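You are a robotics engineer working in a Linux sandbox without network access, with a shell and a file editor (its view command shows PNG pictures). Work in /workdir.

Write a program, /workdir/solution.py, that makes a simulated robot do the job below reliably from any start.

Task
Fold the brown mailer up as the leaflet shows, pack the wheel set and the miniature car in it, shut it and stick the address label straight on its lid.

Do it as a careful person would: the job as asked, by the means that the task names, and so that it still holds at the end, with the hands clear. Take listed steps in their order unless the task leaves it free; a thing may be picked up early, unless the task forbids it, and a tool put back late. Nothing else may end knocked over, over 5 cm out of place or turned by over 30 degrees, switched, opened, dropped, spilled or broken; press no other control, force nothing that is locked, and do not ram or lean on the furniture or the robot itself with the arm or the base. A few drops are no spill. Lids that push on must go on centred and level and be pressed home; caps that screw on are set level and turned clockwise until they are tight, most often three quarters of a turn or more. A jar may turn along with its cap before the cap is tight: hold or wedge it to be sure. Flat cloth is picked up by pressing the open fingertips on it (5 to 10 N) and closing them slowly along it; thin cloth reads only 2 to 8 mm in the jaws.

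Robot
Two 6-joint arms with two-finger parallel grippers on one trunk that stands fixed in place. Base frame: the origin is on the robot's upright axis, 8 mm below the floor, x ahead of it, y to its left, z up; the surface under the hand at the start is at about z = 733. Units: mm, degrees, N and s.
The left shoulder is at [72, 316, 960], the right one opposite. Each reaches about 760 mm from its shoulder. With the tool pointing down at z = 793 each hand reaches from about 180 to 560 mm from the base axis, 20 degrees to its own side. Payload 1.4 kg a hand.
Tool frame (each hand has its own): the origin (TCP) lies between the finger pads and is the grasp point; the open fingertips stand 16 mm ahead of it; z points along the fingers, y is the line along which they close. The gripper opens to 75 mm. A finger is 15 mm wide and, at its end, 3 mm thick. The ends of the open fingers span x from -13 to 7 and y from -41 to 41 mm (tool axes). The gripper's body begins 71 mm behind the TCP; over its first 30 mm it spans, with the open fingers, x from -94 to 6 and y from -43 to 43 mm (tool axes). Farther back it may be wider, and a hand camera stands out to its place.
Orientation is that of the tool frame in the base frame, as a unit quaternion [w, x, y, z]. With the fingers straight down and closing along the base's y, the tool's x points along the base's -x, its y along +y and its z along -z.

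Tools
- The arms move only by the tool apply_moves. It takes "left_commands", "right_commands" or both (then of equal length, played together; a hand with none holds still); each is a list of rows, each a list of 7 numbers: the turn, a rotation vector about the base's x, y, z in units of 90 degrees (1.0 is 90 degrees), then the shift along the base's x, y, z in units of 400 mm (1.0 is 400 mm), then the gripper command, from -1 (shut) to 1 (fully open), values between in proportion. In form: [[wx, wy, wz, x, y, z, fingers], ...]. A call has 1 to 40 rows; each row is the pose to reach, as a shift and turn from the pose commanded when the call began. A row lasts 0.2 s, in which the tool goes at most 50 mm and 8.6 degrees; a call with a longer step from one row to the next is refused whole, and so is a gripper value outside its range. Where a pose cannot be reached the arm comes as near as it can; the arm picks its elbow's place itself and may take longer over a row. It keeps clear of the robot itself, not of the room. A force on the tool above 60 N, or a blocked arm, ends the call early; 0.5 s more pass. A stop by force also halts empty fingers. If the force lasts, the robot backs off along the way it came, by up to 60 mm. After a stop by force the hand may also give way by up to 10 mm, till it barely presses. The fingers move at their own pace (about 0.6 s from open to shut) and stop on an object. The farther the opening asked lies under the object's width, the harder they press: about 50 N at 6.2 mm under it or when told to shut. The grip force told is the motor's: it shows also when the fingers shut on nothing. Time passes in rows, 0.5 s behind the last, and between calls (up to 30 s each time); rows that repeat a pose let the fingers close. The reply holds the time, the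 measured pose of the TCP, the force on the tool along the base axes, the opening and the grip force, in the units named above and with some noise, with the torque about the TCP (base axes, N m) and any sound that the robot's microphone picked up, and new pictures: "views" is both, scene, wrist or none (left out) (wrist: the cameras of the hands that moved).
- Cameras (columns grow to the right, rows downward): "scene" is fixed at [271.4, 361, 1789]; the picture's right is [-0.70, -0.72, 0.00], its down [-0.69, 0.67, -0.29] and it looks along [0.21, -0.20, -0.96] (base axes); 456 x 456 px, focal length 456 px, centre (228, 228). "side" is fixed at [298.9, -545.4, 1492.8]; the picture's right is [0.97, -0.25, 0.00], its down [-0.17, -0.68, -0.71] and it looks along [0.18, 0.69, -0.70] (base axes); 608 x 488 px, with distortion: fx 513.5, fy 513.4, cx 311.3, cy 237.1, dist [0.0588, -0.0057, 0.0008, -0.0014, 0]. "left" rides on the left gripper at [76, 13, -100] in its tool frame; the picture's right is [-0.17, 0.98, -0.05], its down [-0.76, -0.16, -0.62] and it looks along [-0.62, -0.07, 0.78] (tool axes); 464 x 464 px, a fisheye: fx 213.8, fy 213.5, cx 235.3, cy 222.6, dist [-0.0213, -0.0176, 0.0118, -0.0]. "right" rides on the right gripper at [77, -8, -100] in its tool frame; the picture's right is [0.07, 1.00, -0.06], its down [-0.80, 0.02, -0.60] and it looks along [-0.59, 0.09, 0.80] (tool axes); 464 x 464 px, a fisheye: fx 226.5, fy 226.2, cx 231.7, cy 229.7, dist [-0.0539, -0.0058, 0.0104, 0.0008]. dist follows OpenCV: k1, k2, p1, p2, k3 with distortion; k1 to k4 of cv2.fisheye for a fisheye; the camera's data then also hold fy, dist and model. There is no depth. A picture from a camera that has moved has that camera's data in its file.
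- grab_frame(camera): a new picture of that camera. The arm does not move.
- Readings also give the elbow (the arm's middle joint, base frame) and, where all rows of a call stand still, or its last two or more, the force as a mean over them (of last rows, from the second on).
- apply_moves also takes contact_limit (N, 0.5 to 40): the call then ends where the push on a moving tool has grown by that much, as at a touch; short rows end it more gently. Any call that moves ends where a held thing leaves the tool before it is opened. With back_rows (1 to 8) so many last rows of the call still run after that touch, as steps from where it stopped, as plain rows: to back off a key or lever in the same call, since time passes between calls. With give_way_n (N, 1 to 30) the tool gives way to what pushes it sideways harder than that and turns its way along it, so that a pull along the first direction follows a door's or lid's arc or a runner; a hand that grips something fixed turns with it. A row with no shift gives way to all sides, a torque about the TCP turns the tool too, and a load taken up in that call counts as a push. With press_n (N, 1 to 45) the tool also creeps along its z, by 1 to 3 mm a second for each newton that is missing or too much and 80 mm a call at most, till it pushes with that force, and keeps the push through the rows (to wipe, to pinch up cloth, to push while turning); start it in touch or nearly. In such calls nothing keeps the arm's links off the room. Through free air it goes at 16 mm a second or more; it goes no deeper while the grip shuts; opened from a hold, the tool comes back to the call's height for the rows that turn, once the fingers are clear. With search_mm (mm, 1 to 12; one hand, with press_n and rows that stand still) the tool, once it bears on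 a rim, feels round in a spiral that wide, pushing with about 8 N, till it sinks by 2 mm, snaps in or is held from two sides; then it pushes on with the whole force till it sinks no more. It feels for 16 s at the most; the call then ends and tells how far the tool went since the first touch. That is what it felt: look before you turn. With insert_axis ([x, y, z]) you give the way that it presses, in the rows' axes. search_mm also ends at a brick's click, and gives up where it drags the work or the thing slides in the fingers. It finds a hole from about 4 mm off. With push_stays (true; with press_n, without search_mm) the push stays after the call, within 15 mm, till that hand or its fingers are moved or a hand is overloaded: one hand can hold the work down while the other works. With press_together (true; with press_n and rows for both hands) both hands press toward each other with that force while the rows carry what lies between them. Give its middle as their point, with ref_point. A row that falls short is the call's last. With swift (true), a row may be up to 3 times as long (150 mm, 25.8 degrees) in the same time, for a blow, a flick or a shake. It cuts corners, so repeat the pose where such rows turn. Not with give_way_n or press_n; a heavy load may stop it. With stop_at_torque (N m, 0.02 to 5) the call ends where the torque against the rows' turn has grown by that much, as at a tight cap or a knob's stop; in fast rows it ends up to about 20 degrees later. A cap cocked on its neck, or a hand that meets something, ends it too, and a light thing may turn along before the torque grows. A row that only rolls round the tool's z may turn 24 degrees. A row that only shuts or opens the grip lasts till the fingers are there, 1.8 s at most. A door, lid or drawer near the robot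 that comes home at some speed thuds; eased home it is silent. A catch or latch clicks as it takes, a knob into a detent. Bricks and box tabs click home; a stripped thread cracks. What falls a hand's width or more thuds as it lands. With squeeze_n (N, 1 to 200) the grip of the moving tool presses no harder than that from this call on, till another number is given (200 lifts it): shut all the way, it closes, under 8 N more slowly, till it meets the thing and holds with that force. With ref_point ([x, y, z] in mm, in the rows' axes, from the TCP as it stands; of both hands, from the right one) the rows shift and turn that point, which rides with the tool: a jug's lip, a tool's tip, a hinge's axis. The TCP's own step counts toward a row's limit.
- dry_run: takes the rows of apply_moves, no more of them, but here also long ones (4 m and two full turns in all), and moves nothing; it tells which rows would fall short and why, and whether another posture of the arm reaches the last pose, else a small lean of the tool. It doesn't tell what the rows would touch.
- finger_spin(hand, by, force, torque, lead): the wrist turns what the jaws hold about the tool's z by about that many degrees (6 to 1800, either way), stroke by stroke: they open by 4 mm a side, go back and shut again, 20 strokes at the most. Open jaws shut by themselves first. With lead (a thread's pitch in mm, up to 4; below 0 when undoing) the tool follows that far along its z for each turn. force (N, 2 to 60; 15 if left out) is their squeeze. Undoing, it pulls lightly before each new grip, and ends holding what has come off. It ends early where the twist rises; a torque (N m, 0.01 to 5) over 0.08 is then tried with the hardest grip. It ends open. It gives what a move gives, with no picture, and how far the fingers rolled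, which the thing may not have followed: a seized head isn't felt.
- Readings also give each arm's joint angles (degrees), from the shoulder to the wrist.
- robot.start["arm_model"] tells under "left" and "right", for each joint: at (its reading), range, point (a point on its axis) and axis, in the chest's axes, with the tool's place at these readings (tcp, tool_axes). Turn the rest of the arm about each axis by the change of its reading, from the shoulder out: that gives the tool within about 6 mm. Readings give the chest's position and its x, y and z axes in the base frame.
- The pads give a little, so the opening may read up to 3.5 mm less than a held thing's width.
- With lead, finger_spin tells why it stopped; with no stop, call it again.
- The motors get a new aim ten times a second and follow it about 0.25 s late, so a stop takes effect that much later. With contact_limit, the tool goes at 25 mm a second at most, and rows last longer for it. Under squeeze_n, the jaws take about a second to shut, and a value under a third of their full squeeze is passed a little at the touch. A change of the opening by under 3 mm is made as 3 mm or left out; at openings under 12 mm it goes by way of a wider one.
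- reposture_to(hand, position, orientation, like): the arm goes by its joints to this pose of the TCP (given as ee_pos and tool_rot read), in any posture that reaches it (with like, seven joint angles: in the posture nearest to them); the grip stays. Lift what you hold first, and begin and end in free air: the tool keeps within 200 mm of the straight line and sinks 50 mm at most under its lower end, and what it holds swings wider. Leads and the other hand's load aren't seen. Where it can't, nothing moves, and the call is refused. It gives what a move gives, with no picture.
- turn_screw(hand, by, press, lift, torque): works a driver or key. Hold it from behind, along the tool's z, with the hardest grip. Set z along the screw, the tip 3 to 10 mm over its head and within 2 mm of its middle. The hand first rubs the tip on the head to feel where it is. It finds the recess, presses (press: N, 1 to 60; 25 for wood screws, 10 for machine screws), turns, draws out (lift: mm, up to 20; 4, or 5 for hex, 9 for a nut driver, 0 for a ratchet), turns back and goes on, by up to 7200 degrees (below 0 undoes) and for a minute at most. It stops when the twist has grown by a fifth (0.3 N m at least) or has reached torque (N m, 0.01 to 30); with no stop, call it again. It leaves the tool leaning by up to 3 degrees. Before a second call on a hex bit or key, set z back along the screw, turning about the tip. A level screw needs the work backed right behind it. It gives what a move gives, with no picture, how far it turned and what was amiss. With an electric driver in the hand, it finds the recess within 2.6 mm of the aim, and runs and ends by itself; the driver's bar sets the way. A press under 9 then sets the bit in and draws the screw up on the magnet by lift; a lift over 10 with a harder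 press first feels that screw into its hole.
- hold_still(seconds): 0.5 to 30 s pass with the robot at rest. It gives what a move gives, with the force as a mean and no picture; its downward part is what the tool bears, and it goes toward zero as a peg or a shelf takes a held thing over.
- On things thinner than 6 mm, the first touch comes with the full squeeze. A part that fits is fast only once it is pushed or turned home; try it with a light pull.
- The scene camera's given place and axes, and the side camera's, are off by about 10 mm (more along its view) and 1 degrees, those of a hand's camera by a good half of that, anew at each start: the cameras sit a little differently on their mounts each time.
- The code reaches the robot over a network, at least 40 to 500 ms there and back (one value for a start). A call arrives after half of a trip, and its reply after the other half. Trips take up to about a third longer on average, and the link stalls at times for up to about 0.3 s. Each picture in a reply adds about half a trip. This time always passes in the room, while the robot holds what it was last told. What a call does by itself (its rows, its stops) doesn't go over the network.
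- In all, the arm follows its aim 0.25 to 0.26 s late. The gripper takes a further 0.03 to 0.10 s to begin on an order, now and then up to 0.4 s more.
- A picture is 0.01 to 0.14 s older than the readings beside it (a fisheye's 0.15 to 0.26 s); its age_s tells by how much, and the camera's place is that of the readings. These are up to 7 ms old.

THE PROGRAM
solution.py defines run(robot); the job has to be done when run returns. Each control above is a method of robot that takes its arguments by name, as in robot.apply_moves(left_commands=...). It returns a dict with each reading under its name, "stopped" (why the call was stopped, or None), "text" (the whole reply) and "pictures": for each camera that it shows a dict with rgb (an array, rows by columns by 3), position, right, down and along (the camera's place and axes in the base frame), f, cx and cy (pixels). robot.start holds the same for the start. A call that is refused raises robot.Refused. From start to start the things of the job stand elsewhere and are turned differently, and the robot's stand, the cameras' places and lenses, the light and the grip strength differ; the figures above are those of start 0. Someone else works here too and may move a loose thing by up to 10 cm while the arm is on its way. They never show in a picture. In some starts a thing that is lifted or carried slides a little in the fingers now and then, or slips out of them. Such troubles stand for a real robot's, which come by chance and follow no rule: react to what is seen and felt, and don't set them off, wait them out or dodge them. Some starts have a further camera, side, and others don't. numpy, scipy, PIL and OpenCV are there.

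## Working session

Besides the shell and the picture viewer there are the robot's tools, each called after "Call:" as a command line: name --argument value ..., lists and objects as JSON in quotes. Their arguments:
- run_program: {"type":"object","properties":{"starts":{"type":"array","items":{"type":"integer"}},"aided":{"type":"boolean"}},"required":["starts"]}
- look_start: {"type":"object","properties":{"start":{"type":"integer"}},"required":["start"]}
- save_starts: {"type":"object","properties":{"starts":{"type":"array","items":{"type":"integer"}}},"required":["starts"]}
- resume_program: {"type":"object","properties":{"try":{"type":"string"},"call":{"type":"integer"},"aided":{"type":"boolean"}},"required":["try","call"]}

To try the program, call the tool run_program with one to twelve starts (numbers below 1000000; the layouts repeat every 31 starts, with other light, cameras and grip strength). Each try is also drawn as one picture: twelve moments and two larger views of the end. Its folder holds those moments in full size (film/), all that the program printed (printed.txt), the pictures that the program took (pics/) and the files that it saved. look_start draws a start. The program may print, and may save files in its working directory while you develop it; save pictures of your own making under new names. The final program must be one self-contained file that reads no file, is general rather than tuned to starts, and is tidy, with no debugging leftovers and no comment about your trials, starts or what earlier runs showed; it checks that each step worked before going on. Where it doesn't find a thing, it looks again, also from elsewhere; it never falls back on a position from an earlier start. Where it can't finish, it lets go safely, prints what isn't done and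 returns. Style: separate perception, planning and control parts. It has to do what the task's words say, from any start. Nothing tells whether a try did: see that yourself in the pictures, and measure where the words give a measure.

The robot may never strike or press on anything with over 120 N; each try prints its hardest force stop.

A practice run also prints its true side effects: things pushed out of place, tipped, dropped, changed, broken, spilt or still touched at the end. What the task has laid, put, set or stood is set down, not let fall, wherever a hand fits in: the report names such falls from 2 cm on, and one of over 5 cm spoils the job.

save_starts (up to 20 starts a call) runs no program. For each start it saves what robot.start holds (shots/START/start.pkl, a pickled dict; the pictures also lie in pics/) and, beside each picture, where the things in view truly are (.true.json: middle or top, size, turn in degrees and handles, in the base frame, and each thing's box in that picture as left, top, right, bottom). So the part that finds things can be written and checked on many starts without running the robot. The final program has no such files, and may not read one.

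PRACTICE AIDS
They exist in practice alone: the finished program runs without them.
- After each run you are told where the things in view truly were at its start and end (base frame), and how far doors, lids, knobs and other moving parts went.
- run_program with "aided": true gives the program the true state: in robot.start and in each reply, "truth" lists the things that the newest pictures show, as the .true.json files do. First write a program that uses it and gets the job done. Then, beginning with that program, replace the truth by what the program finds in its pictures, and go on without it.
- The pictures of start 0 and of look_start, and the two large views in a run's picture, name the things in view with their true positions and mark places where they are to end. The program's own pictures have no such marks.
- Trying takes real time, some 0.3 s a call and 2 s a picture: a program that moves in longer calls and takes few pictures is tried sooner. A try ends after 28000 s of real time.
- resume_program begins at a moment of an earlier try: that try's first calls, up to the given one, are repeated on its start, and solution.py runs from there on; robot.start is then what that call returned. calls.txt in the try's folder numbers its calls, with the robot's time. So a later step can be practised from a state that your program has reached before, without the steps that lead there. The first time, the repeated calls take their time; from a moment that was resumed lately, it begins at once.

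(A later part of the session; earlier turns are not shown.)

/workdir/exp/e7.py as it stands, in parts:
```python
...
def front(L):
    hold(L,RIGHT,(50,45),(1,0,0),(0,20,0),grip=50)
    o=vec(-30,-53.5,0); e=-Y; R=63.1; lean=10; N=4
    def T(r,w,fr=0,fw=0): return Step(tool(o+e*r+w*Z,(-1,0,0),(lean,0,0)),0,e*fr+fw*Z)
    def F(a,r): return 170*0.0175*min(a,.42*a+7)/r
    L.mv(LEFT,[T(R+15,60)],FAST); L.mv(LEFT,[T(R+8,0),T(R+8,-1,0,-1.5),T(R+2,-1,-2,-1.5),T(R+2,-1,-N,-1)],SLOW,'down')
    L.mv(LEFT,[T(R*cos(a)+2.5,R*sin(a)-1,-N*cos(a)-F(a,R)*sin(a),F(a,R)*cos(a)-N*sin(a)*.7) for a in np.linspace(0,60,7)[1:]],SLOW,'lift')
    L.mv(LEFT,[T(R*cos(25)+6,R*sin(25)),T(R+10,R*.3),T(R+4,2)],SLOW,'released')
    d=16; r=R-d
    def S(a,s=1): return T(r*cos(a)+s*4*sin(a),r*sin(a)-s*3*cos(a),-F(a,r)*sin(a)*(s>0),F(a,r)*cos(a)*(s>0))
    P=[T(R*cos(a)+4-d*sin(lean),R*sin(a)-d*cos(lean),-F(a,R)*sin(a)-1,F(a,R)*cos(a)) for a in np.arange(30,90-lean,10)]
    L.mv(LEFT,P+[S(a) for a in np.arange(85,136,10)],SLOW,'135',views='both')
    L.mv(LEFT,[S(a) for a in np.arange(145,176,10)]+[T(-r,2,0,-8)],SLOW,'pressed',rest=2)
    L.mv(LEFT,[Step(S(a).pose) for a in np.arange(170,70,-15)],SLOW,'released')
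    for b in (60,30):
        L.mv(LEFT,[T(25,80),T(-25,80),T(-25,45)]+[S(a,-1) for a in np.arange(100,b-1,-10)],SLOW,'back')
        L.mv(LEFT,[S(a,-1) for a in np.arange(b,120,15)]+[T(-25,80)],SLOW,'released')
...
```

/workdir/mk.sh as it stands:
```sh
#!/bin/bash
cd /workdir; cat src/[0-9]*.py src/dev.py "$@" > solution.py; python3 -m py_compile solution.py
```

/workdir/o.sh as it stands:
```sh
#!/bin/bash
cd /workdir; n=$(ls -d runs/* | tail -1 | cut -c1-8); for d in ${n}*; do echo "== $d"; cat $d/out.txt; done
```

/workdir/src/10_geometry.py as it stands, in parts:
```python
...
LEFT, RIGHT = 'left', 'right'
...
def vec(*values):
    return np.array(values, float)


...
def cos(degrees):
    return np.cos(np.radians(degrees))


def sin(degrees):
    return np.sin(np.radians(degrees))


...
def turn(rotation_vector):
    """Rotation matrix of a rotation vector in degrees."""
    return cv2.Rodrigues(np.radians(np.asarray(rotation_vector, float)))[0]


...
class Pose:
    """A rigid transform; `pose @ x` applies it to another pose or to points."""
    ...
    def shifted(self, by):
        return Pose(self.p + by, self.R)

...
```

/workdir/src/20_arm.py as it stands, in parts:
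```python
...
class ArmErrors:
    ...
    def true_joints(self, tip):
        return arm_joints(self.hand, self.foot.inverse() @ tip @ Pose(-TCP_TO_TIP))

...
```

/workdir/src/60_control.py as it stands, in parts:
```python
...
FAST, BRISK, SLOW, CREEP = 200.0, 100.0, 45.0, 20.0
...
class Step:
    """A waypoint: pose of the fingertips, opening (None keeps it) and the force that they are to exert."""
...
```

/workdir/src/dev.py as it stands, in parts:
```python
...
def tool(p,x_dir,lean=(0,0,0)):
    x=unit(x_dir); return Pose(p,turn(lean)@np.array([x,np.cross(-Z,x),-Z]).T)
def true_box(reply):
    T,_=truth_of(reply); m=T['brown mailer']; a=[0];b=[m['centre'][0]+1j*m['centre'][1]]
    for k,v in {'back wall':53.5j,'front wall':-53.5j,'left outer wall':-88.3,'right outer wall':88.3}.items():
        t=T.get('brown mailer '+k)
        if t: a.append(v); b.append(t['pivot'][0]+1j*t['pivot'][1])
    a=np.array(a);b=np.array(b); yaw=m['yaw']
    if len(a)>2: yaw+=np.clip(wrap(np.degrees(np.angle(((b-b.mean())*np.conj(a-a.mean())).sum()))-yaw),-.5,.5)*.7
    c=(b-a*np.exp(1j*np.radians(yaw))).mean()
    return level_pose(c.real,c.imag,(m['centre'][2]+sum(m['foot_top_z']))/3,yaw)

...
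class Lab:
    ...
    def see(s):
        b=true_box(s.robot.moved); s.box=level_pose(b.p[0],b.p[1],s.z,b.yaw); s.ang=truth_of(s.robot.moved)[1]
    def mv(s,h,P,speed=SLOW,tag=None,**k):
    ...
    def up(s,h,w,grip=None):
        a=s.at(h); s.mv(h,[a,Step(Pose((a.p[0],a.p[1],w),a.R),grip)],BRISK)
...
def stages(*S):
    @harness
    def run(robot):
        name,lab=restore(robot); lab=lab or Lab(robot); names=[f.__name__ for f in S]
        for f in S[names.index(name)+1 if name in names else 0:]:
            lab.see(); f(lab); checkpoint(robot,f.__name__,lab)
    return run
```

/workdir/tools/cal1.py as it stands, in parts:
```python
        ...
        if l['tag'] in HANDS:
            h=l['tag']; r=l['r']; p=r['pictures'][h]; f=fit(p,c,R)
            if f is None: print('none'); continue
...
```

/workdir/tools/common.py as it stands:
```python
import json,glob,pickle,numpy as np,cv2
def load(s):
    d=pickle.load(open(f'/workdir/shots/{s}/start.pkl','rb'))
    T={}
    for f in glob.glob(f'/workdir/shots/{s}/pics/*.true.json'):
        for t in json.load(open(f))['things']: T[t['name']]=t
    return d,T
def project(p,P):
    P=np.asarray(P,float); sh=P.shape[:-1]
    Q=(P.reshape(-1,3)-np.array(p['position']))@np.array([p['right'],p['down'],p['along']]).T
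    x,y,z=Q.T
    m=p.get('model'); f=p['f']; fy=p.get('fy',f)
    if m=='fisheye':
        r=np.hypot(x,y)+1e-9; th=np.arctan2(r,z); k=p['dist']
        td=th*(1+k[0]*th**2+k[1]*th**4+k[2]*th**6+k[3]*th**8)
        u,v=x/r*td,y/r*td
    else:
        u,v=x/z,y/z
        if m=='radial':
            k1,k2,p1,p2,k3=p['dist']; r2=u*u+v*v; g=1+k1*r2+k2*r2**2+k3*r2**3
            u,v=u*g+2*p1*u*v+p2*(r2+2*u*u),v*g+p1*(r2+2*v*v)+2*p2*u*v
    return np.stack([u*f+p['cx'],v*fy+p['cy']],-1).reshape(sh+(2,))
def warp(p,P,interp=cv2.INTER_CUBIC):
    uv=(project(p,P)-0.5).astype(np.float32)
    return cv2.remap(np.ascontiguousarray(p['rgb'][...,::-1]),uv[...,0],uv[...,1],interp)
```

Call:
run_program --starts '[8,39,49,70,80]' --aided true

```text
start 8: the program ran to its end; ended at 33 s after 23 calls; force stops 0; side effects: none; picture: runs/010_start8/film.png
truly, at the start (base frame, mm): brown mailer middle [442.0, -12.0, 719.0], turned -100.0 degrees; wheel set middle [705.0, 207.0, 727.0], turned -59.0 degrees; brown mailer inside top [446.0, -13.0, 721.0], turned -100.0 degrees; miniature car middle [430.0, 376.0, 728.0], turned 141.0 degrees; address label middle [439.0, -373.0, 793.0], turned -86.0 degrees; brown mailer left front ear middle [378.0, 109.0, 719.0], turned to -0.0 degrees (shut 90.0, open 0.0); brown mailer right front ear middle [341.0, -105.0, 719.0], turned to -0.0 degrees (shut 90.0, open 0.0); brown mailer left inner wall middle [474.0, 174.0, 719.0], turned to 0.0 degrees (shut 90.0, open 0.0); brown mailer left wall top middle [469.0, 140.0, 719.0], turned to 0.0 degrees (shut 90.0, open 0.0); brown mailer left outer wall middle [463.0, 106.0, 719.0], turned to -0.0 degrees (shut 90.0, open 0.0); brown mailer right wall top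 middle [416.0, -165.0, 719.0], turned to 0.0 degrees (shut 90.0, open 0.0); brown mailer right outer wall middle [422.0, -131.0, 719.0], turned to -0.0 degrees (shut 90.0, open 0.0); brown mailer right inner wall middle [410.0, -199.0, 719.0], turned to 0.0 degrees (shut 90.0, open 0.0); brown mailer front wall middle [359.0, 2.0, 719.0], turned to 0.0 degrees (shut 90.0, open 0.0); brown mailer right back ear middle [506.0, -134.0, 719.0], turned to 0.0 degrees (shut 90.0, open 0.0); brown mailer left back ear middle [543.0, 80.0, 719.0], turned to 0.0 degrees (shut 90.0, open 0.0)
truly, at the end (base frame, mm): brown mailer middle [442.0, -13.0, 720.0], turned -100.0 degrees; wheel set middle [705.0, 207.0, 727.0], turned -59.0 degrees; brown mailer inside top [446.0, -13.0, 721.0], turned -100.0 degrees; miniature car middle [430.0, 376.0, 728.0], turned 141.0 degrees; address label middle [439.0, -373.0, 793.0], turned -86.0 degrees; brown mailer right outer wall middle [422.0, -131.0, 720.0], turned to 0.0 degrees (shut 90.0, open 0.0); brown mailer right wall top middle [416.0, -165.0, 720.0], turned to -0.0 degrees (shut 90.0, open 0.0); brown mailer right back ear middle [506.0, -134.0, 720.0], turned to 0.0 degrees (shut 90.0, open 0.0); brown mailer right front ear middle [341.0, -105.0, 720.0], turned to 0.0 degrees (shut 90.0, open 0.0); brown mailer back wall middle [526.0, -27.0, 719.0], turned to 0.0 degrees (shut 90.0, open 0.0); brown mailer right inner wall middle [410.0, -199.0, 720.0], turned to 0.0 degrees (shut 90.0, open 0.0); brown mailer front wall middle [359.0, 2.0, 720.0], turned to 0.0 degrees (shut 90.0, open 0.0); brown mailer right lid wing middle [591.0, -140.0, 720.0], turned to 0.0 degrees (shut 90.0, open 0.0); brown mailer lid middle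 [608.0, -41.0, 720.0], turned to 0.0 degrees (shut 90.0, open 0.0); brown mailer left outer wall middle [462.0, 106.0, 720.0], turned to 0.0 degrees (shut 90.0, open 0.0); brown mailer left back ear middle [543.0, 80.0, 720.0], turned to 0.0 degrees (shut 90.0, open 0.0)
truly, parts that move: brown mailer left front ear turns from 90 (shut) to 0 (open) degrees: -0 at the start, -0 to -0 on the way, 0 at the end; brown mailer right front ear turns from 90 (shut) to 0 (open) degrees: -0 at the start, -0 to -0 on the way, 0 at the end; brown mailer left inner wall turns from 90 (shut) to 0 (open) degrees: 0 at the start, 0 to 0 on the way, 0 at the end; brown mailer left wall top turns from 90 (shut) to 0 (open) degrees: 0 at the start, 0 to 0 on the way, 0 at the end; brown mailer left outer wall turns from 90 (shut) to 0 (open) degrees: -0 at the start, -0 to -0 on the way, 0 at the end; brown mailer right wall top turns from 90 (shut) to 0 (open) degrees: 0 at the start, 0 to 0 on the way, -0 at the end; brown mailer right outer wall turns from 90 (shut) to 0 (open) degrees: -0 at the start, -0 to -0 on the way, 0 at the end; brown mailer right inner wall turns from 90 (shut) to 0 (open) degrees: 0 at the start, 0 to 0 on the way, 0 at the end

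start 39: the program ran to its end; ended at 30 s after 23 calls; force stops 0; side effects: none; picture: runs/010_start39/film.png
truly, at the start (base frame, mm): brown mailer middle [442.0, -12.0, 719.0], turned -100.0 degrees; wheel set middle [705.0, 207.0, 727.0], turned -59.0 degrees; brown mailer inside top [446.0, -13.0, 721.0], turned -100.0 degrees; miniature car middle [430.0, 376.0, 728.0], turned 141.0 degrees; address label middle [440.0, -373.0, 793.0], turned -86.0 degrees; brown mailer right front ear middle [341.0, -105.0, 719.0], turned to -0.0 degrees (shut 90.0, open 0.0); brown mailer left front ear middle [378.0, 109.0, 719.0], turned to -0.0 degrees (shut 90.0, open 0.0); brown mailer front wall middle [359.0, 2.0, 719.0], turned to 0.0 degrees (shut 90.0, open 0.0); brown mailer right outer wall middle [422.0, -131.0, 719.0], turned to -0.0 degrees (shut 90.0, open 0.0); brown mailer left inner wall middle [474.0, 174.0, 719.0], turned to 0.0 degrees (shut 90.0, open 0.0); brown mailer left wall top middle [469.0, 140.0, 719.0], turned to 0.0 degrees (shut 90.0, open 0.0); brown mailer right wall top middle [416.0, -165.0, 719.0], turned to 0.0 degrees (shut 90.0, open 0.0); brown mailer left outer wall middle [463.0, 106.0, 719.0], turned to -0.0 degrees (shut 90.0, open 0.0); brown mailer right inner wall middle [410.0, -199.0, 719.0], turned to 0.0 degrees (shut 90.0, open 0.0); brown mailer right back ear middle [506.0, -134.0, 719.0], turned to 0.0 degrees (shut 90.0, open 0.0); brown mailer back wall middle [526.0, -27.0, 719.0], turned to -0.0 degrees (shut 90.0, open 0.0)
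truly, at the end (base frame, mm): brown mailer middle [441.0, -15.0, 720.0], turned -100.0 degrees; wheel set middle [705.0, 207.0, 727.0], turned -59.0 degrees; brown mailer inside top [445.0, -15.0, 721.0], turned -100.0 degrees; miniature car middle [430.0, 376.0, 728.0], turned 141.0 degrees; address label middle [440.0, -373.0, 793.0], turned -86.0 degrees; brown mailer right outer wall middle [421.0, -133.0, 720.0], turned to -0.0 degrees (shut 90.0, open 0.0); brown mailer right front ear middle [340.0, -108.0, 720.0], turned to 0.0 degrees (shut 90.0, open 0.0); brown mailer right wall top middle [415.0, -167.0, 719.0], turned to 0.0 degrees (shut 90.0, open 0.0); brown mailer front wall middle [357.0, 0.0, 720.0], turned to 0.0 degrees (shut 90.0, open 0.0); brown mailer right back ear middle [505.0, -136.0, 720.0], turned to 0.0 degrees (shut 90.0, open 0.0); brown mailer back wall middle [525.0, -29.0, 720.0], turned to -0.0 degrees (shut 90.0, open 0.0); brown mailer right inner wall middle [409.0, -201.0, 720.0], turned to 0.0 degrees (shut 90.0, open 0.0); brown mailer left outer wall middle [461.0, 104.0, 720.0], turned to 0.0 degrees (shut 90.0, open 0.0); brown mailer right lid wing middle [590.0, -142.0, 720.0], turned to 0.0 degrees (shut 90.0, open 0.0); brown mailer left front ear middle [377.0, 106.0, 720.0], turned to 0.0 degrees (shut 90.0, open 0.0); brown mailer lid middle [607.0, -43.0, 720.0], turned to 0.0 degrees (shut 90.0, open 0.0)
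truly, parts that move: brown mailer right front ear turns from 90 (shut) to 0 (open) degrees: -0 at the start, -0 to -0 on the way, 0 at the end; brown mailer left front ear turns from 90 (shut) to 0 (open) degrees: -0 at the start, -0 to -0 on the way, 0 at the end; brown mailer front wall turns from 90 (shut) to 0 (open) degrees: 0 at the start, 0 to 0 on the way, 0 at the end; brown mailer right outer wall turns from 90 (shut) to 0 (open) degrees: -0 at the start, -0 to -0 on the way, -0 at the end; brown mailer left inner wall turns from 90 (shut) to 0 (open) degrees: 0 at the start, 0 to 0 on the way, 0 at the end; brown mailer left wall top turns from 90 (shut) to 0 (open) degrees: 0 at the start, 0 to 0 on the way, 0 at the end; brown mailer right wall top turns from 90 (shut) to 0 (open) degrees: 0 at the start, 0 to 0 on the way, 0 at the end; brown mailer left outer wall turns from 90 (shut) to 0 (open) degrees: -0 at the start, -0 to 0.1 on the way, 0 at the end

start 49: the program ran to its end; ended at 32 s after 24 calls; force stops 0; side effects: none; picture: runs/010_start49/film.png
truly, at the start (base frame, mm): brown mailer middle [426.0, 41.0, 731.0], turned -85.0 degrees; wheel set middle [647.0, 199.0, 738.0], turned -141.0 degrees; brown mailer inside top [430.0, 41.0, 733.0], turned -85.0 degrees; miniature car middle [641.0, 394.0, 740.0], turned 3.0 degrees; address label middle [585.0, -258.0, 805.0], turned -67.0 degrees; brown mailer left front ear middle [334.0, 142.0, 731.0], turned to -0.0 degrees (shut 90.0, open 0.0); brown mailer left outer wall middle [417.0, 160.0, 731.0], turned to -0.0 degrees (shut 90.0, open 0.0); brown mailer left wall top middle [414.0, 195.0, 731.0], turned to 0.0 degrees (shut 90.0, open 0.0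); brown mailer left inner wall middle [411.0, 229.0, 731.0], turned to 0.0 degrees (shut 90.0, open 0.0); brown mailer front wall middle [342.0, 34.0, 731.0], turned to -0.0 degrees (shut 90.0, open 0.0); brown mailer left back ear middle [501.0, 156.0, 731.0], turned to 0.0 degrees (shut 90.0, open 0.0); brown mailer right front ear middle [352.0, -74.0, 731.0], turned to -0.0 degrees (shut 90.0, open 0.0); brown mailer back wall middle [511.0, 48.0, 731.0], turned to -0.0 degrees (shut 90.0, open 0.0); brown mailer right outer wall middle [436.0, -79.0, 731.0], turned to -0.0 degrees (shut 90.0, open 0.0); brown mailer left lid wing middle [586.0, 154.0, 731.0], turned to 0.0 degrees (shut 90.0, open 0.0); brown mailer right wall top middle [439.0, -114.0, 731.0], turned to 0.0 degrees (shut 90.0, open 0.0)
truly, at the end (base frame, mm): brown mailer middle [423.0, 38.0, 732.0], turned -85.0 degrees; wheel set middle [668.0, 211.0, 738.0], turned -150.0 degrees; brown mailer inside top [427.0, 38.0, 733.0], turned -85.0 degrees; miniature car middle [641.0, 394.0, 740.0], turned 3.0 degrees; address label middle [585.0, -258.0, 805.0], turned -67.0 degrees; brown mailer front wall middle [339.0, 31.0, 732.0], turned to 0.0 degrees (shut 90.0, open 0.0); brown mailer right front ear middle [349.0, -77.0, 732.0], turned to 0.0 degrees (shut 90.0, open 0.0); brown mailer right outer wall middle [433.0, -82.0, 732.0], turned to 0.0 degrees (shut 90.0, open 0.0); brown mailer left front ear middle [330.0, 139.0, 732.0], turned to 0.0 degrees (shut 90.0, open 0.0); brown mailer back wall middle [508.0, 45.0, 732.0], turned to -0.0 degrees (shut 90.0, open 0.0); brown mailer left outer wall middle [413.0, 157.0, 732.0], turned to -0.0 degrees (shut 90.0, open 0.0); brown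 mailer right wall top middle [436.0, -116.0, 732.0], turned to 0.0 degrees (shut 90.0, open 0.0); brown mailer right back ear middle [516.0, -63.0, 732.0], turned to 0.0 degrees (shut 90.0, open 0.0); brown mailer left wall top middle [410.0, 192.0, 732.0], turned to 0.0 degrees (shut 90.0, open 0.0); brown mailer left back ear middle [497.0, 153.0, 732.0], turned to 0.0 degrees (shut 90.0, open 0.0); brown mailer right inner wall middle [439.0, -151.0, 732.0], turned to -0.0 degrees (shut 90.0, open 0.0)
truly, parts that move: brown mailer left front ear turns from 90 (shut) to 0 (open) degrees: -0 at the start, -0 to -0 on the way, 0 at the end; brown mailer left outer wall turns from 90 (shut) to 0 (open) degrees: -0 at the start, -0 to -0 on the way, -0 at the end; brown mailer left wall top turns from 90 (shut) to 0 (open) degrees: 0 at the start, 0 to 0 on the way, 0 at the end; brown mailer left inner wall turns from 90 (shut) to 0 (open) degrees: 0 at the start, 0 to 0 on the way, 0 at the end; brown mailer front wall turns from 90 (shut) to 0 (open) degrees: -0 at the start, -0 to -0 on the way, 0 at the end; brown mailer left back ear turns from 90 (shut) to 0 (open) degrees: 0 at the start, 0 to 0 on the way, 0 at the end; brown mailer right front ear turns from 90 (shut) to 0 (open) degrees: -0 at the start, -0 to -0 on the way, 0 at the end; brown mailer back wall turns from 90 (shut) to 0 (open) degrees: -0 at the start, -0 to -0 on the way, -0 at the end

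start 70: the program ran to its end; ended at 30 s after 23 calls; force stops 0; side effects: none; picture: runs/010_start70/film.png
truly, at the start (base frame, mm): brown mailer middle [442.0, -12.0, 719.0], turned -100.0 degrees; wheel set middle [705.0, 207.0, 727.0], turned -59.0 degrees; brown mailer inside top [446.0, -13.0, 721.0], turned -100.0 degrees; miniature car middle [430.0, 376.0, 728.0], turned 141.0 degrees; address label middle [439.0, -373.0, 793.0], turned -86.0 degrees; brown mailer right wall top middle [416.0, -165.0, 719.0], turned to 0.0 degrees (shut 90.0, open 0.0); brown mailer right front ear middle [341.0, -105.0, 719.0], turned to -0.0 degrees (shut 90.0, open 0.0); brown mailer right inner wall middle [410.0, -199.0, 719.0], turned to 0.0 degrees (shut 90.0, open 0.0); brown mailer right outer wall middle [422.0, -131.0, 719.0], turned to -0.0 degrees (shut 90.0, open 0.0); brown mailer right back ear middle [506.0, -134.0, 719.0], turned to 0.0 degrees (shut 90.0, open 0.0); brown mailer front wall middle [359.0, 2.0, 719.0], turned to 0.0 degrees (shut 90.0, open 0.0); brown mailer back wall middle [526.0, -27.0, 719.0], turned to -0.0 degrees (shut 90.0, open 0.0); label feeder middle [482.0, -370.0, 755.0], turned -86.0 degrees; brown mailer left front ear middle [378.0, 109.0, 719.0], turned to -0.0 degrees (shut 90.0, open 0.0); brown mailer right lid wing middle [591.0, -140.0, 719.0], turned to 0.0 degrees (shut 90.0, open 0.0); brown mailer left wall top middle [469.0, 140.0, 719.0], turned to 0.0 degrees (shut 90.0, open 0.0)
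truly, at the end (base frame, mm): brown mailer middle [442.0, -12.0, 720.0], turned -100.0 degrees; wheel set middle [705.0, 207.0, 727.0], turned -59.0 degrees; brown mailer inside top [446.0, -12.0, 721.0], turned -100.0 degrees; miniature car middle [430.0, 376.0, 728.0], turned 141.0 degrees; address label middle [439.0, -373.0, 793.0], turned -86.0 degrees; brown mailer right outer wall middle [421.0, -130.0, 720.0], turned to 0.0 degrees (shut 90.0, open 0.0); brown mailer right front ear middle [341.0, -104.0, 720.0], turned to 0.0 degrees (shut 90.0, open 0.0); brown mailer front wall middle [358.0, 3.0, 720.0], turned to 0.0 degrees (shut 90.0, open 0.0); brown mailer right wall top middle [415.0, -164.0, 720.0], turned to -0.0 degrees (shut 90.0, open 0.0); brown mailer right back ear middle [506.0, -133.0, 720.0], turned to 0.0 degrees (shut 90.0, open 0.0); brown mailer back wall middle [526.0, -26.0, 720.0], turned to -0.0 degrees (shut 90.0, open 0.0); brown mailer right inner wall middle [410.0, -198.0, 720.0], turned to -0.0 degrees (shut 90.0, open 0.0); brown mailer left outer wall middle [462.0, 106.0, 720.0], turned to 0.0 degrees (shut 90.0, open 0.0); brown mailer left front ear middle [378.0, 109.0, 720.0], turned to 0.0 degrees (shut 90.0, open 0.0); brown mailer right lid wing middle [591.0, -139.0, 720.0], turned to 0.0 degrees (shut 90.0, open 0.0); brown mailer lid middle [608.0, -41.0, 719.0], turned to 0.0 degrees (shut 90.0, open 0.0)
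truly, parts that move: brown mailer right wall top turns from 90 (shut) to 0 (open) degrees: 0 at the start, 0 to 0 on the way, -0 at the end; brown mailer right front ear turns from 90 (shut) to 0 (open) degrees: -0 at the start, -0 to -0 on the way, 0 at the end; brown mailer right inner wall turns from 90 (shut) to 0 (open) degrees: 0 at the start, 0 to 0 on the way, -0 at the end; brown mailer right outer wall turns from 90 (shut) to 0 (open) degrees: -0 at the start, -0 to -0 on the way, 0 at the end; brown mailer right back ear turns from 90 (shut) to 0 (open) degrees: 0 at the start, 0 to 0 on the way, 0 at the end; brown mailer front wall turns from 90 (shut) to 0 (open) degrees: 0 at the start, 0 to 0 on the way, 0 at the end; brown mailer back wall turns from 90 (shut) to 0 (open) degrees: -0 at the start, -0 to -0 on the way, -0 at the end; brown mailer left front ear turns from 90 (shut) to 0 (open) degrees: -0 at the start, -0 to -0 on the way, 0 at the end

start 80: the program ran to its end; ended at 32 s after 24 calls; force stops 0; side effects: none; picture: runs/010_start80/film.png
truly, at the start (base frame, mm): brown mailer middle [426.0, 41.0, 731.0], turned -85.0 degrees; wheel set middle [647.0, 199.0, 738.0], turned -141.0 degrees; brown mailer inside top [430.0, 41.0, 733.0], turned -85.0 degrees; miniature car middle [641.0, 393.0, 740.0], turned 3.0 degrees; address label middle [585.0, -258.0, 805.0], turned -67.0 degrees; brown mailer right front ear middle [352.0, -74.0, 731.0], turned to -0.0 degrees (shut 90.0, open 0.0); brown mailer left front ear middle [335.0, 142.0, 731.0], turned to -0.0 degrees (shut 90.0, open 0.0); brown mailer left inner wall middle [411.0, 229.0, 731.0], turned to 0.0 degrees (shut 90.0, open 0.0);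 brown mailer left wall top middle [414.0, 195.0, 731.0], turned to 0.0 degrees (shut 90.0, open 0.0); brown mailer right outer wall middle [436.0, -79.0, 731.0], turned to -0.0 degrees (shut 90.0, open 0.0); brown mailer front wall middle [342.0, 34.0, 731.0], turned to -0.0 degrees (shut 90.0, open 0.0); brown mailer left outer wall middle [417.0, 160.0, 731.0], turned to -0.0 degrees (shut 90.0, open 0.0); brown mailer right wall top middle [439.0, -114.0, 731.0], turned to 0.0 degrees (shut 90.0, open 0.0); brown mailer right inner wall middle [442.0, -148.0, 731.0], turned to 0.0 degrees (shut 90.0, open 0.0); brown mailer left back ear middle [501.0, 155.0, 731.0], turned to 0.0 degrees (shut 90.0, open 0.0); brown mailer right back ear middle [518.0, -61.0, 731.0], turned to 0.0 degrees (shut 90.0, open 0.0)
truly, at the end (base frame, mm): brown mailer middle [419.0, 29.0, 732.0], turned -84.0 degrees; wheel set middle [663.0, 208.0, 738.0], turned -148.0 degrees; brown mailer inside top [423.0, 30.0, 733.0], turned -84.0 degrees; miniature car middle [641.0, 393.0, 740.0], turned 3.0 degrees; address label middle [585.0, -258.0, 805.0], turned -67.0 degrees; brown mailer front wall middle [335.0, 20.0, 732.0], turned to 0.0 degrees (shut 90.0, open 0.0); brown mailer back wall middle [503.0, 39.0, 732.0], turned to -0.0 degrees (shut 90.0, open 0.0); brown mailer left outer wall middle [405.0, 149.0, 732.0], turned to -0.0 degrees (shut 90.0, open 0.0); brown mailer left front ear middle [324.0, 128.0, 732.0], turned to 0.0 degrees (shut 90.0, open 0.0); brown mailer right front ear middle [348.0, -88.0, 732.0], turned to 0.0 degrees (shut 90.0, open 0.0); brown mailer right outer wall middle [432.0, -90.0, 732.0], turned to -0.0 degrees (shut 90.0, open 0.0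); brown mailer left wall top middle [401.0, 183.0, 732.0], turned to 0.0 degrees (shut 90.0, open 0.0); brown mailer left back ear middle [490.0, 147.0, 732.0], turned to 0.0 degrees (shut 90.0, open 0.0); brown mailer right back ear middle [514.0, -69.0, 732.0], turned to 0.0 degrees (shut 90.0, open 0.0); brown mailer right wall top middle [436.0, -124.0, 732.0], turned to 0.0 degrees (shut 90.0, open 0.0); brown mailer left inner wall middle [398.0, 217.0, 732.0], turned to 0.0 degrees (shut 90.0, open 0.0)
truly, parts that move: brown mailer right front ear turns from 90 (shut) to 0 (open) degrees: -0 at the start, -0 to -0 on the way, 0 at the end; brown mailer left front ear turns from 90 (shut) to 0 (open) degrees: -0 at the start, -0 to -0 on the way, 0 at the end; brown mailer left inner wall turns from 90 (shut) to 0 (open) degrees: 0 at the start, 0 to 0 on the way, 0 at the end; brown mailer left wall top turns from 90 (shut) to 0 (open) degrees: 0 at the start, 0 to 0 on the way, 0 at the end; brown mailer right outer wall turns from 90 (shut) to 0 (open) degrees: -0 at the start, -0 to -0 on the way, -0 at the end; brown mailer front wall turns from 90 (shut) to 0 (open) degrees: -0 at the start, -0 to -0 on the way, 0 at the end; brown mailer left outer wall turns from 90 (shut) to 0 (open) degrees: -0 at the start, -0 to -0 on the way, -0 at the end; brown mailer right wall top turns from 90 (shut) to 0 (open) degrees: 0 at the start, 0 to 0 on the way, 0 at the end
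```

```bash
cd /workdir && ./o.sh
```

```text
== runs/010_start39
touch [ 0.2 -0.4 -3.4] [-2.6 -2.  17.1]
N 3  | 15: tip 8 card 2 Ft 1.0 Fn 3.2 | 30: tip 21 card 8 Ft 1.8 Fn 4.5 | 45: tip 34 card 13 Ft 2.4 Fn 4.9 | 70: tip 58 card 26 Ft 1.3 Fn 3.5
N 3  | 15: tip 3 card 1 Ft 2.0 Fn 2.8 | 30: tip 15 card 8 Ft 1.9 Fn 1.8 | 45: tip 34 card 15 Ft 2.7 Fn 2.9 | 70: tip 59 card 24 Ft 1.4 Fn 3.0
N 8  | 15: tip 3 card 0 Ft 2.0 Fn 9.0 | 30: tip 8 card 4 Ft 4.6 Fn 6.9 | 45: tip 14 card 8 Ft 5.5 Fn 8.3 | 70: tip 36 card 25 Ft 4.5 Fn 7.9
N 8  | 15: tip 2 card 0 Ft 4.3 Fn 7.7 | 30: tip 6 card 3 Ft 3.7 Fn 7.5 | 45: tip 15 card 10 Ft 5.5 Fn 7.7 | 70: tip 40 card 29 Ft 4.0 Fn 6.2
== runs/010_start49
touch [-0.6 -0.  -2.2] [-3.5  2.9 18.2]
N 3  | 15: tip 6 card 4 Ft 0.8 Fn 1.7 | 30: tip 21 card 9 Ft 1.3 Fn 2.3 | 45: tip 37 card 16 Ft 1.1 Fn 2.1 | 70: tip 60 card 27 Ft 2.2 Fn 3.1
N 3  | 15: tip 3 card 1 Ft 2.2 Fn 2.7 | 30: tip 17 card 10 Ft 1.2 Fn 3.4 | 45: tip 36 card 21 Ft 1.5 Fn 1.5 | 70: tip 67 card 32 Ft 0.2 Fn 2.3
N 8  | 15: tip 1 card 0 Ft 2.1 Fn 10.0 | 30: tip 6 card 4 Ft 4.2 Fn 8.3 | 45: tip 17 card 14 Ft 3.5 Fn 7.4 | 70: tip 42 card 34 Ft 3.5 Fn 7.2
N 8  | 15: tip 2 card 0 Ft 2.3 Fn 6.7 | 30: tip 5 card 3 Ft 4.2 Fn 8.5 | 45: tip 12 card 9 Ft 5.4 Fn 10.6 | 70: tip 39 card 32 Ft 4.5 Fn 8.8
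== runs/010_start70
touch [-0.1  0.4 -3.1] [-2.6 -3.4 19.2]
N 3  | 15: tip 6 card 0 Ft 1.8 Fn 1.6 | 30: tip 20 card 1 Ft 1.7 Fn 3.0 | 45: tip 32 card 2 Ft 1.7 Fn 3.4 | 70: tip 55 card 4 Ft 2.5 Fn 3.8
N 3  | 15: tip 2 card 0 Ft 2.6 Fn 4.5 | 30: tip 13 card 1 Ft 1.7 Fn 4.3 | 45: tip 26 card 2 Ft 3.6 Fn 4.7 | 70: tip 51 card 4 Ft 3.1 Fn 4.5
N 8  | 15: tip 2 card -0 Ft 2.2 Fn 7.8 | 30: tip 4 card -0 Ft 4.1 Fn 10.5 | 45: tip 14 card 1 Ft 5.1 Fn 9.5 | 70: tip 37 card 3 Ft 5.1 Fn 8.7
N 8  | 15: tip 2 card -0 Ft 1.8 Fn 8.6 | 30: tip 3 card -0 Ft 4.1 Fn 7.2 | 45: tip 10 card 1 Ft 3.9 Fn 8.3 | 70: tip 36 card 1 Ft 4.7 Fn 6.7
== runs/010_start8
touch [ 1.  -0.1 -3.2] [-2.6 -2.2 17.9]
N 3  | 15: tip 3 card -0 Ft 2.8 Fn 2.2 | 30: tip 14 card 0 Ft 2.0 Fn 2.5 | 45: tip 26 card 1 Ft 2.6 Fn 1.9 | 70: tip 46 card 3 Ft 4.1 Fn 3.9
N 3  | 15: tip 2 card 0 Ft 3.6 Fn 3.3 | 30: tip 4 card 0 Ft 3.4 Fn 2.2 | 45: tip 15 card 1 Ft 4.0 Fn 4.2 | 70: tip 49 card 3 Ft 4.2 Fn 4.1
N 8  | 15: tip 2 card -0 Ft 3.0 Fn 7.7 | 30: tip 2 card -0 Ft 4.5 Fn 8.4 | 45: tip 3 card -0 Ft 6.9 Fn 8.4 | 70: tip 19 card 1 Ft 7.9 Fn 8.3
N 8  | 15: tip 2 card -0 Ft 2.0 Fn 10.7 | 30: tip 3 card -0 Ft 3.8 Fn 6.9 | 45: tip 4 card -0 Ft 7.8 Fn 8.0 | 70: tip 17 card 1 Ft 8.0 Fn 6.9
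== runs/010_start80
touch [-0.5  0.  -2.2] [-2.9  2.3 18. ]
N 3  | 15: tip 5 card 3 Ft 0.5 Fn 3.1 | 30: tip 20 card 9 Ft 1.5 Fn 2.5 | 45: tip 38 card 15 Ft 2.2 Fn 1.7 | 70: tip 60 card 24 Ft 2.8 Fn 4.4
N 3  | 15: tip 2 card 1 Ft 3.1 Fn 5.4 | 30: tip 13 card 8 Ft 3.1 Fn 2.5 | 45: tip 27 card 19 Ft 1.9 Fn 3.8 | 70: tip 51 card 36 Ft 2.4 Fn 3.9
N 8  | 15: tip 2 card 0 Ft 3.2 Fn 8.4 | 30: tip 4 card 1 Ft 5.4 Fn 8.2 | 45: tip 13 card 9 Ft 4.1 Fn 9.1 | 70: tip 36 card 30 Ft 4.1 Fn 7.9
N 8  | 15: tip 2 card -0 Ft 1.6 Fn 9.9 | 30: tip 2 card -0 Ft 4.5 Fn 11.0 | 45: tip 11 card 7 Ft 6.2 Fn 11.0 | 70: tip 37 card 29 Ft 5.9 Fn 8.8
```

```bash
cd /workdir
cat > exp/lib.py <<'E'
def hold(L,h,p,x_dir,lean=(0,0,0),F=25,grip=70,high=40):
    t=tool((p[0],p[1],0),x_dir,lean); t.p[2]=1.5+7*abs(t.R[2,0])+(grip/2+2.4)*abs(t.R[2,1])
    L.mv(h,[Step(t.shifted(high*Z),grip)],FAST); L.mv(h,[t.shifted(8*Z)],BRISK); L.mv(h,[t,Step(t,grip,-F*Z)],SLOW,'hold',rest=1); L.see()
def spring(klen,a,r): return klen*0.0175*min(a,.42*a+7)/r
def lifter(o,e,x_dir,lean,side=(0,0,0)):
    o=vec(*o); e=vec(*e); R=turn(np.cross(Z,e)*lean)@tool(o,x_dir,side).R
    return lambda r,w,fr=0,fw=0: Step(Pose(o+e*r+w*Z,R),0,e*fr+fw*Z)
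def edge_lift(L,h,T,R,klen,top=55,N=4.5,back=True):
    L.mv(h,[T(R+10,70)],FAST); L.mv(h,[T(R+6,8)],BRISK); L.mv(h,[T(R+6,-1),T(R+6,-1,0,-4)],SLOW,rest=2)
    L.mv(h,[T(R+2.5,-1,-N,-2)],CREEP,'edge',rest=2)
    F=lambda a: spring(klen,a,R)
    L.mv(h,[T(R*cos(a)+2.5,R*sin(a)-1,-N*cos(a)-F(a)*sin(a),F(a)*cos(a)-N*sin(a)*.6) for a in np.linspace(0,top,7)[1:]],SLOW,'lift')
    if back: L.mv(h,[T(R*cos(25)+6,R*sin(25)),T(R+10,R*.3),T(R+4,2)],SLOW,'released')
E
cat > exp/e9.py <<'E'
def front(L):
    hold(L,RIGHT,(62,32),(-1,-1,0),(0,35,0),grip=0)
    R=63.1; lean=10; T=lifter((-50,-53.5,0),-Y,(-1,0,0),lean); F=lambda a,r: spring(170,a,r)
    edge_lift(L,LEFT,T,R,170)
    d=16; r=R-d
    def S(a,s=1): return T(r*cos(a)+s*4*sin(a),r*sin(a)-s*3*cos(a),-F(a,r)*sin(a)*(s>0),F(a,r)*cos(a)*(s>0))
    P=[T(R*cos(a)+4-d*sin(lean),R*sin(a)-d*cos(lean),-F(a,R)*sin(a)-1,F(a,R)*cos(a)) for a in np.arange(30,90-lean,10)]
    L.mv(LEFT,P+[S(a) for a in np.arange(85,136,10)],SLOW,'135',views='both')
    L.mv(LEFT,[S(a) for a in np.arange(145,176,10)]+[T(-r,2,0,-8)],SLOW,'pressed',rest=2)
    L.mv(LEFT,[Step(S(a).pose) for a in np.arange(170,70,-15)],SLOW,'released')
    for b in (60,30,0):
        L.mv(LEFT,[T(25,80),T(-25,80),T(-25,45)]+[S(a,-1) for a in np.arange(100,b-1,-10)]+[T(r,2,0,-10)]*(b==0),SLOW,'back')
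        L.mv(LEFT,[S(a,-1) for a in np.arange(b,120,15)]+[T(-25,80)],SLOW,'released')
    L.up(RIGHT,90)
def flap(L):
    hold(L,RIGHT,(50,140),(0,-1,0),(25,30,0),grip=0,high=90)
    T=lifter((-30,220.3,0),Y,(-1,0,0),0)
    for p in (T(60,0),T(0,30)): print(L.arms[LEFT].errors.true_joints(L.box@p.pose))
run=stages(front,flap)
E
sed -i 's/hold(L,RIGHT,(62,32),(-1,-1,0)/hold(L,RIGHT,(62,32),(0,-1,0)/' exp/e9.py
./mk.sh exp/lib.py exp/e9.py; python3 - <<'E'
import sys; sys.path.insert(0,'/workdir/tools')
from common import *
for s in range(31):
    d,T=load(s); g=lambda n:('%4d %4d %4d'%(*T[n]['centre'][:2],T[n]['yaw']) if n in T else '   ?    ?    ?')
    print('%2d'%s,g('brown mailer'),'|',g('wheel set'),'|',g('miniature car'),'|',g('address label'))
E
```

```text
 0  445  130  115 |  459  433  173 |  298  484 -175 |  509 -213 -112
 1  363  183  138 |  241  414   87 |  379  397  -36 |  514 -137  -84
 2  394  108 -122 |  490  399  -89 |  362  407  138 |  482 -283  -48
 3  505  -25   13 |  537  382  -73 |  674  226  -24 |  567 -339  -70
 4  443  -83   84 |  380  141  -25 |  541  326  157 |  382 -356 -125
 5  388   44 -102 |  570  194  -36 |  314  295  -91 |  550 -240  -88
 6  502  -43   12 |  430  364 -134 |  316  298 -117 |  560 -313 -107
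 7  486  136  -70 |  420  431  -83 |  621  386 -155 |  699  -38  -77
 8  442  -12 -100 |  705  207  -59 |  430  376  141 |  439 -373  -86
 9  429    7 -118 |  565  249  174 |  377  277   66 |  524 -388  -67
10  396  -80  -57 |  470  171   60 |  594  277  -48 |  545 -347 -119
11  360 -154 -109 |  396  145   57 |  509  190  -18 |  409 -500 -131
12  364   28 -102 |  583  152  135 |  521  295   24 |  413 -444  -90
13  559  182   76 |  706  406   -8 |  394  456   45 |  549 -189  -86
14  472   39   95 |  547  334   -2 |  265  401  156 |  510 -289  -52
15  425  127  -52 |  589  448  -33 |  354  407   24 |  516 -210  -79
16  341  -96 -107 |  421  283  -32 |  472  126 -130 |  402 -372  -72
17  489  -57   47 |  468  274 -106 |  522  161  103 |  579 -485 -102
18  426   41  -85 |  647  199 -141 |  641  394    3 |  585 -258  -67
19  366  -92  -75 |  377  192  -88 |  277  224   96 |  364 -383 -122
20  491  -28  -40 |  522  263   92 |  461  190  -33 |  478 -405 -135
21  554   22  130 |  403  402   26 |  516  338  -58 |  417 -280 -103
22  398   82 -118 |  363  303   92 |  436  453   50 |  415 -287 -106
23  291   31  -87 |  435  450  -43 |  356  327   85 |  420 -295  -80
24  381   20  162 |  526  185   81 |  409  296   40 |  385 -403  -96
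25  425  -39 -116 |  595  215 -139 |  470  261 -164 |  330 -469  -96
26  497  304  127 |  420  551   60 |  322  513 -117 |  648 -175 -115
27  339    9 -112 |  541  217   63 |  354  259  146 |  435 -402 -131
28  483   93 -168 |  367  301  179 |  494  321   42 |  555 -312  -89
29  428   20  118 |  550  220  -86 |  306  269   83 |  289 -434 -103
30  456  -43   44 |  486  219 -127 |  733  166 -135 |  346 -408  -92
```

Call:
run_program --starts '[18]' --aided true

```text
start 18: the program ran to its end; ended at 73 s after 22 calls; force stops 0; side effects: swap box lid is still touched; picture: runs/011_start18/film.png
truly, at the start (base frame, mm): brown mailer middle [426.0, 41.0, 731.0], turned -85.0 degrees; wheel set middle [647.0, 199.0, 738.0], turned -141.0 degrees; brown mailer inside top [430.0, 41.0, 733.0], turned -85.0 degrees; miniature car middle [641.0, 394.0, 740.0], turned 3.0 degrees; address label middle [585.0, -258.0, 805.0], turned -67.0 degrees; brown mailer right front ear middle [352.0, -74.0, 731.0], turned to -0.0 degrees (shut 90.0, open 0.0); brown mailer left front ear middle [334.0, 142.0, 731.0], turned to -0.0 degrees (shut 90.0, open 0.0); brown mailer left wall top middle [414.0, 195.0, 731.0], turned to 0.0 degrees (shut 90.0, open 0.0); brown mailer left outer wall middle [417.0, 160.0, 731.0], turned to -0.0 degrees (shut 90.0, open 0.0); brown mailer left inner wall middle [411.0, 229.0, 731.0], turned to 0.0 degrees (shut 90.0, open 0.0); brown mailer front wall middle [342.0, 34.0, 731.0], turned to -0.0 degrees (shut 90.0, open 0.0); brown mailer right outer wall middle [436.0, -79.0, 731.0], turned to -0.0 degrees (shut 90.0, open 0.0); brown mailer right wall top middle [439.0, -114.0, 731.0], turned to 0.0 degrees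 (shut 90.0, open 0.0); brown mailer right inner wall middle [442.0, -148.0, 731.0], turned to 0.0 degrees (shut 90.0, open 0.0); brown mailer left back ear middle [501.0, 156.0, 731.0], turned to 0.0 degrees (shut 90.0, open 0.0); brown mailer right back ear middle [519.0, -61.0, 731.0], turned to 0.0 degrees (shut 90.0, open 0.0)
truly, at the end (base frame, mm): brown mailer middle [429.0, 43.0, 732.0], turned -87.0 degrees; wheel set middle [648.0, 200.0, 738.0], turned -141.0 degrees; brown mailer inside top [433.0, 43.0, 733.0], turned -87.0 degrees; miniature car middle [641.0, 394.0, 740.0], turned 3.0 degrees; address label middle [585.0, -258.0, 805.0], turned -67.0 degrees; brown mailer right lid wing middle [603.0, -48.0, 732.0], turned to 0.2 degrees (shut 90.0, open 0.0); brown mailer right back ear middle [518.0, -61.0, 732.0], turned to 0.1 degrees (shut 90.0, open 0.0); brown mailer lid middle [597.0, 52.0, 731.0], turned to 0.0 degrees (shut 90.0, open 0.0); brown mailer back wall middle [514.0, 47.0, 731.0], turned to -0.0 degrees (shut 90.0, open 0.0); brown mailer front wall middle [344.0, 38.0, 732.0], turned to -0.0 degrees (shut 90.0, open 0.0); brown mailer left front ear middle [340.0, 146.0, 732.0], turned to 0.0 degrees (shut 90.0, open 0.0); brown mailer left outer wall middle [423.0, 162.0, 732.0], turned to 0.0 degrees (shut 90.0, open 0.0); brown mailer tuck flap middle [677.0, 56.0, 732.0], turned to 0.0 degrees (shut 90.0, open 0.0); brown mailer right outer wall middle [436.0, -77.0, 732.0], turned to 0.0 degrees (shut 90.0, open 0.0); brown mailer left wall top middle [421.0, 197.0, 732.0], turned to -0.0 degrees (shut 90.0, open 0.0); brown mailer right wall top middle [437.0, -112.0, 732.0], turned to -0.0 degrees (shut 90.0, open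 0.0)
truly, parts that move: brown mailer right front ear turns from 90 (shut) to 0 (open) degrees: -0 at the start, -0 to 0.6 on the way, 0.6 at the end; brown mailer left front ear turns from 90 (shut) to 0 (open) degrees: -0 at the start, -0 to -0 on the way, 0 at the end; brown mailer left wall top turns from 90 (shut) to 0 (open) degrees: 0 at the start, 0 to 0 on the way, -0 at the end; brown mailer left outer wall turns from 90 (shut) to 0 (open) degrees: -0 at the start, -0 to -0 on the way, 0 at the end; brown mailer left inner wall turns from 90 (shut) to 0 (open) degrees: 0 at the start, 0 to 0 on the way, -0 at the end; brown mailer front wall turns from 90 (shut) to 0 (open) degrees: -0 at the start, -1.9 to 0.4 on the way, -0 at the end; brown mailer right outer wall turns from 90 (shut) to 0 (open) degrees: -0 at the start, -0 to -0 on the way, 0 at the end; brown mailer right wall top turns from 90 (shut) to 0 (open) degrees: 0 at the start, 0 to 0 on the way, -0 at the end
```

```bash
cd /workdir && ./o.sh
```

```text
== runs/011_start18
#3 hold r [66 31  3] e[ 4 -1  0] F[  0   1 -27] w0 box [426, 41, 731] -85 t0 
#7 edge l [ -53 -115   -5] e[-3  4 -4] F[0 3 0] w0 box [428, 41, 731] -86 t0 
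#8 lift l [-44 -74  55] e[ 6 18  4] F[0 0 0] w0 box [429, 42, 731] -87 t0 
#9 released l [ -52 -120    2] e[-2  0  0] F[ 2  2 -2] w0 box [429, 42, 731] -87 t0 
#10 135 l [-48 -12  34] e[ 2 11 -1] F[-1  1 -1] w0 box [429, 42, 731] -87 t0 
#11 pressed l [-49 -12   3] e[ 1 -5  1] F[ 1  2 -9] w0 box [429, 42, 731] -87 t0 
#12 released l [-51 -66  45] e[-1  0 -1] F[ 0 -1  0] w0 box [429, 42, 731] -87 t0 
#13 back l [-50 -74  42] e[0 0 0] F[-2 -1  0] w0 box [429, 42, 731] -87 t0 
#14 released l [-51 -28  79] e[-1  0 -1] F[0 0 2] w0 box [429, 42, 731] -87 t0 
#15 back l [-50 -92  27] e[0 0 1] F[ 4  2 -1] w0 box [429, 42, 731] -87 t0 
#16 released l [-51 -29  78] e[-1  0 -2] F[1 2 1] w0 box [429, 42, 731] -87 t0 
#17 back l [ -50 -102    3] e[ 0 -2  1] F[  2   0 -11] w0 box [429, 42, 732] -87 t0 F=-2
#18 released l [-50 -28  79] e[ 0  0 -1] F[0 0 1] w0 box [429, 42, 731] -87 t0 
== checkpoint front call 19 t=66
#22 hold r [ 57 136   2] e[ 7 -4 -4] F[ -2   3 -29] w0 box [429, 43, 732] -87 t0 
[ 22.   87.8 -72.2 164.4  90.  -64.9]
[ 24.2  84.9 -42.9 138.1  90.  -62.7]
== checkpoint flap call 22 t=73
```

```bash
cd /workdir && python3 - <<'E'
import sys; sys.path.insert(0,'/workdir/tools')
from common import *
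ims=[]
for s in range(31):
    d,T=load(s); z=T['brown mailer']['foot_top_z'][0]
    xs=np.arange(860,130,-3.5); ys=np.arange(600,-560,-3.5); P=np.stack(np.broadcast_arrays(xs[:,None],ys[None],z),-1)
    im=warp(d['pictures']['side'],P); cv2.putText(im,str(s),(3,16),0,.55,(0,255,0),2)
    cv2.drawMarker(im,(int(600/3.5),int((860-380)/3.5)),(255,0,255),cv2.MARKER_CROSS,10,1); ims.append(im)
ims=ims[:30]
cv2.imwrite('v/a.png',np.vstack([np.hstack(ims[i:i+5]) for i in range(0,30,5)]))
E
```

```text
(no output)
```

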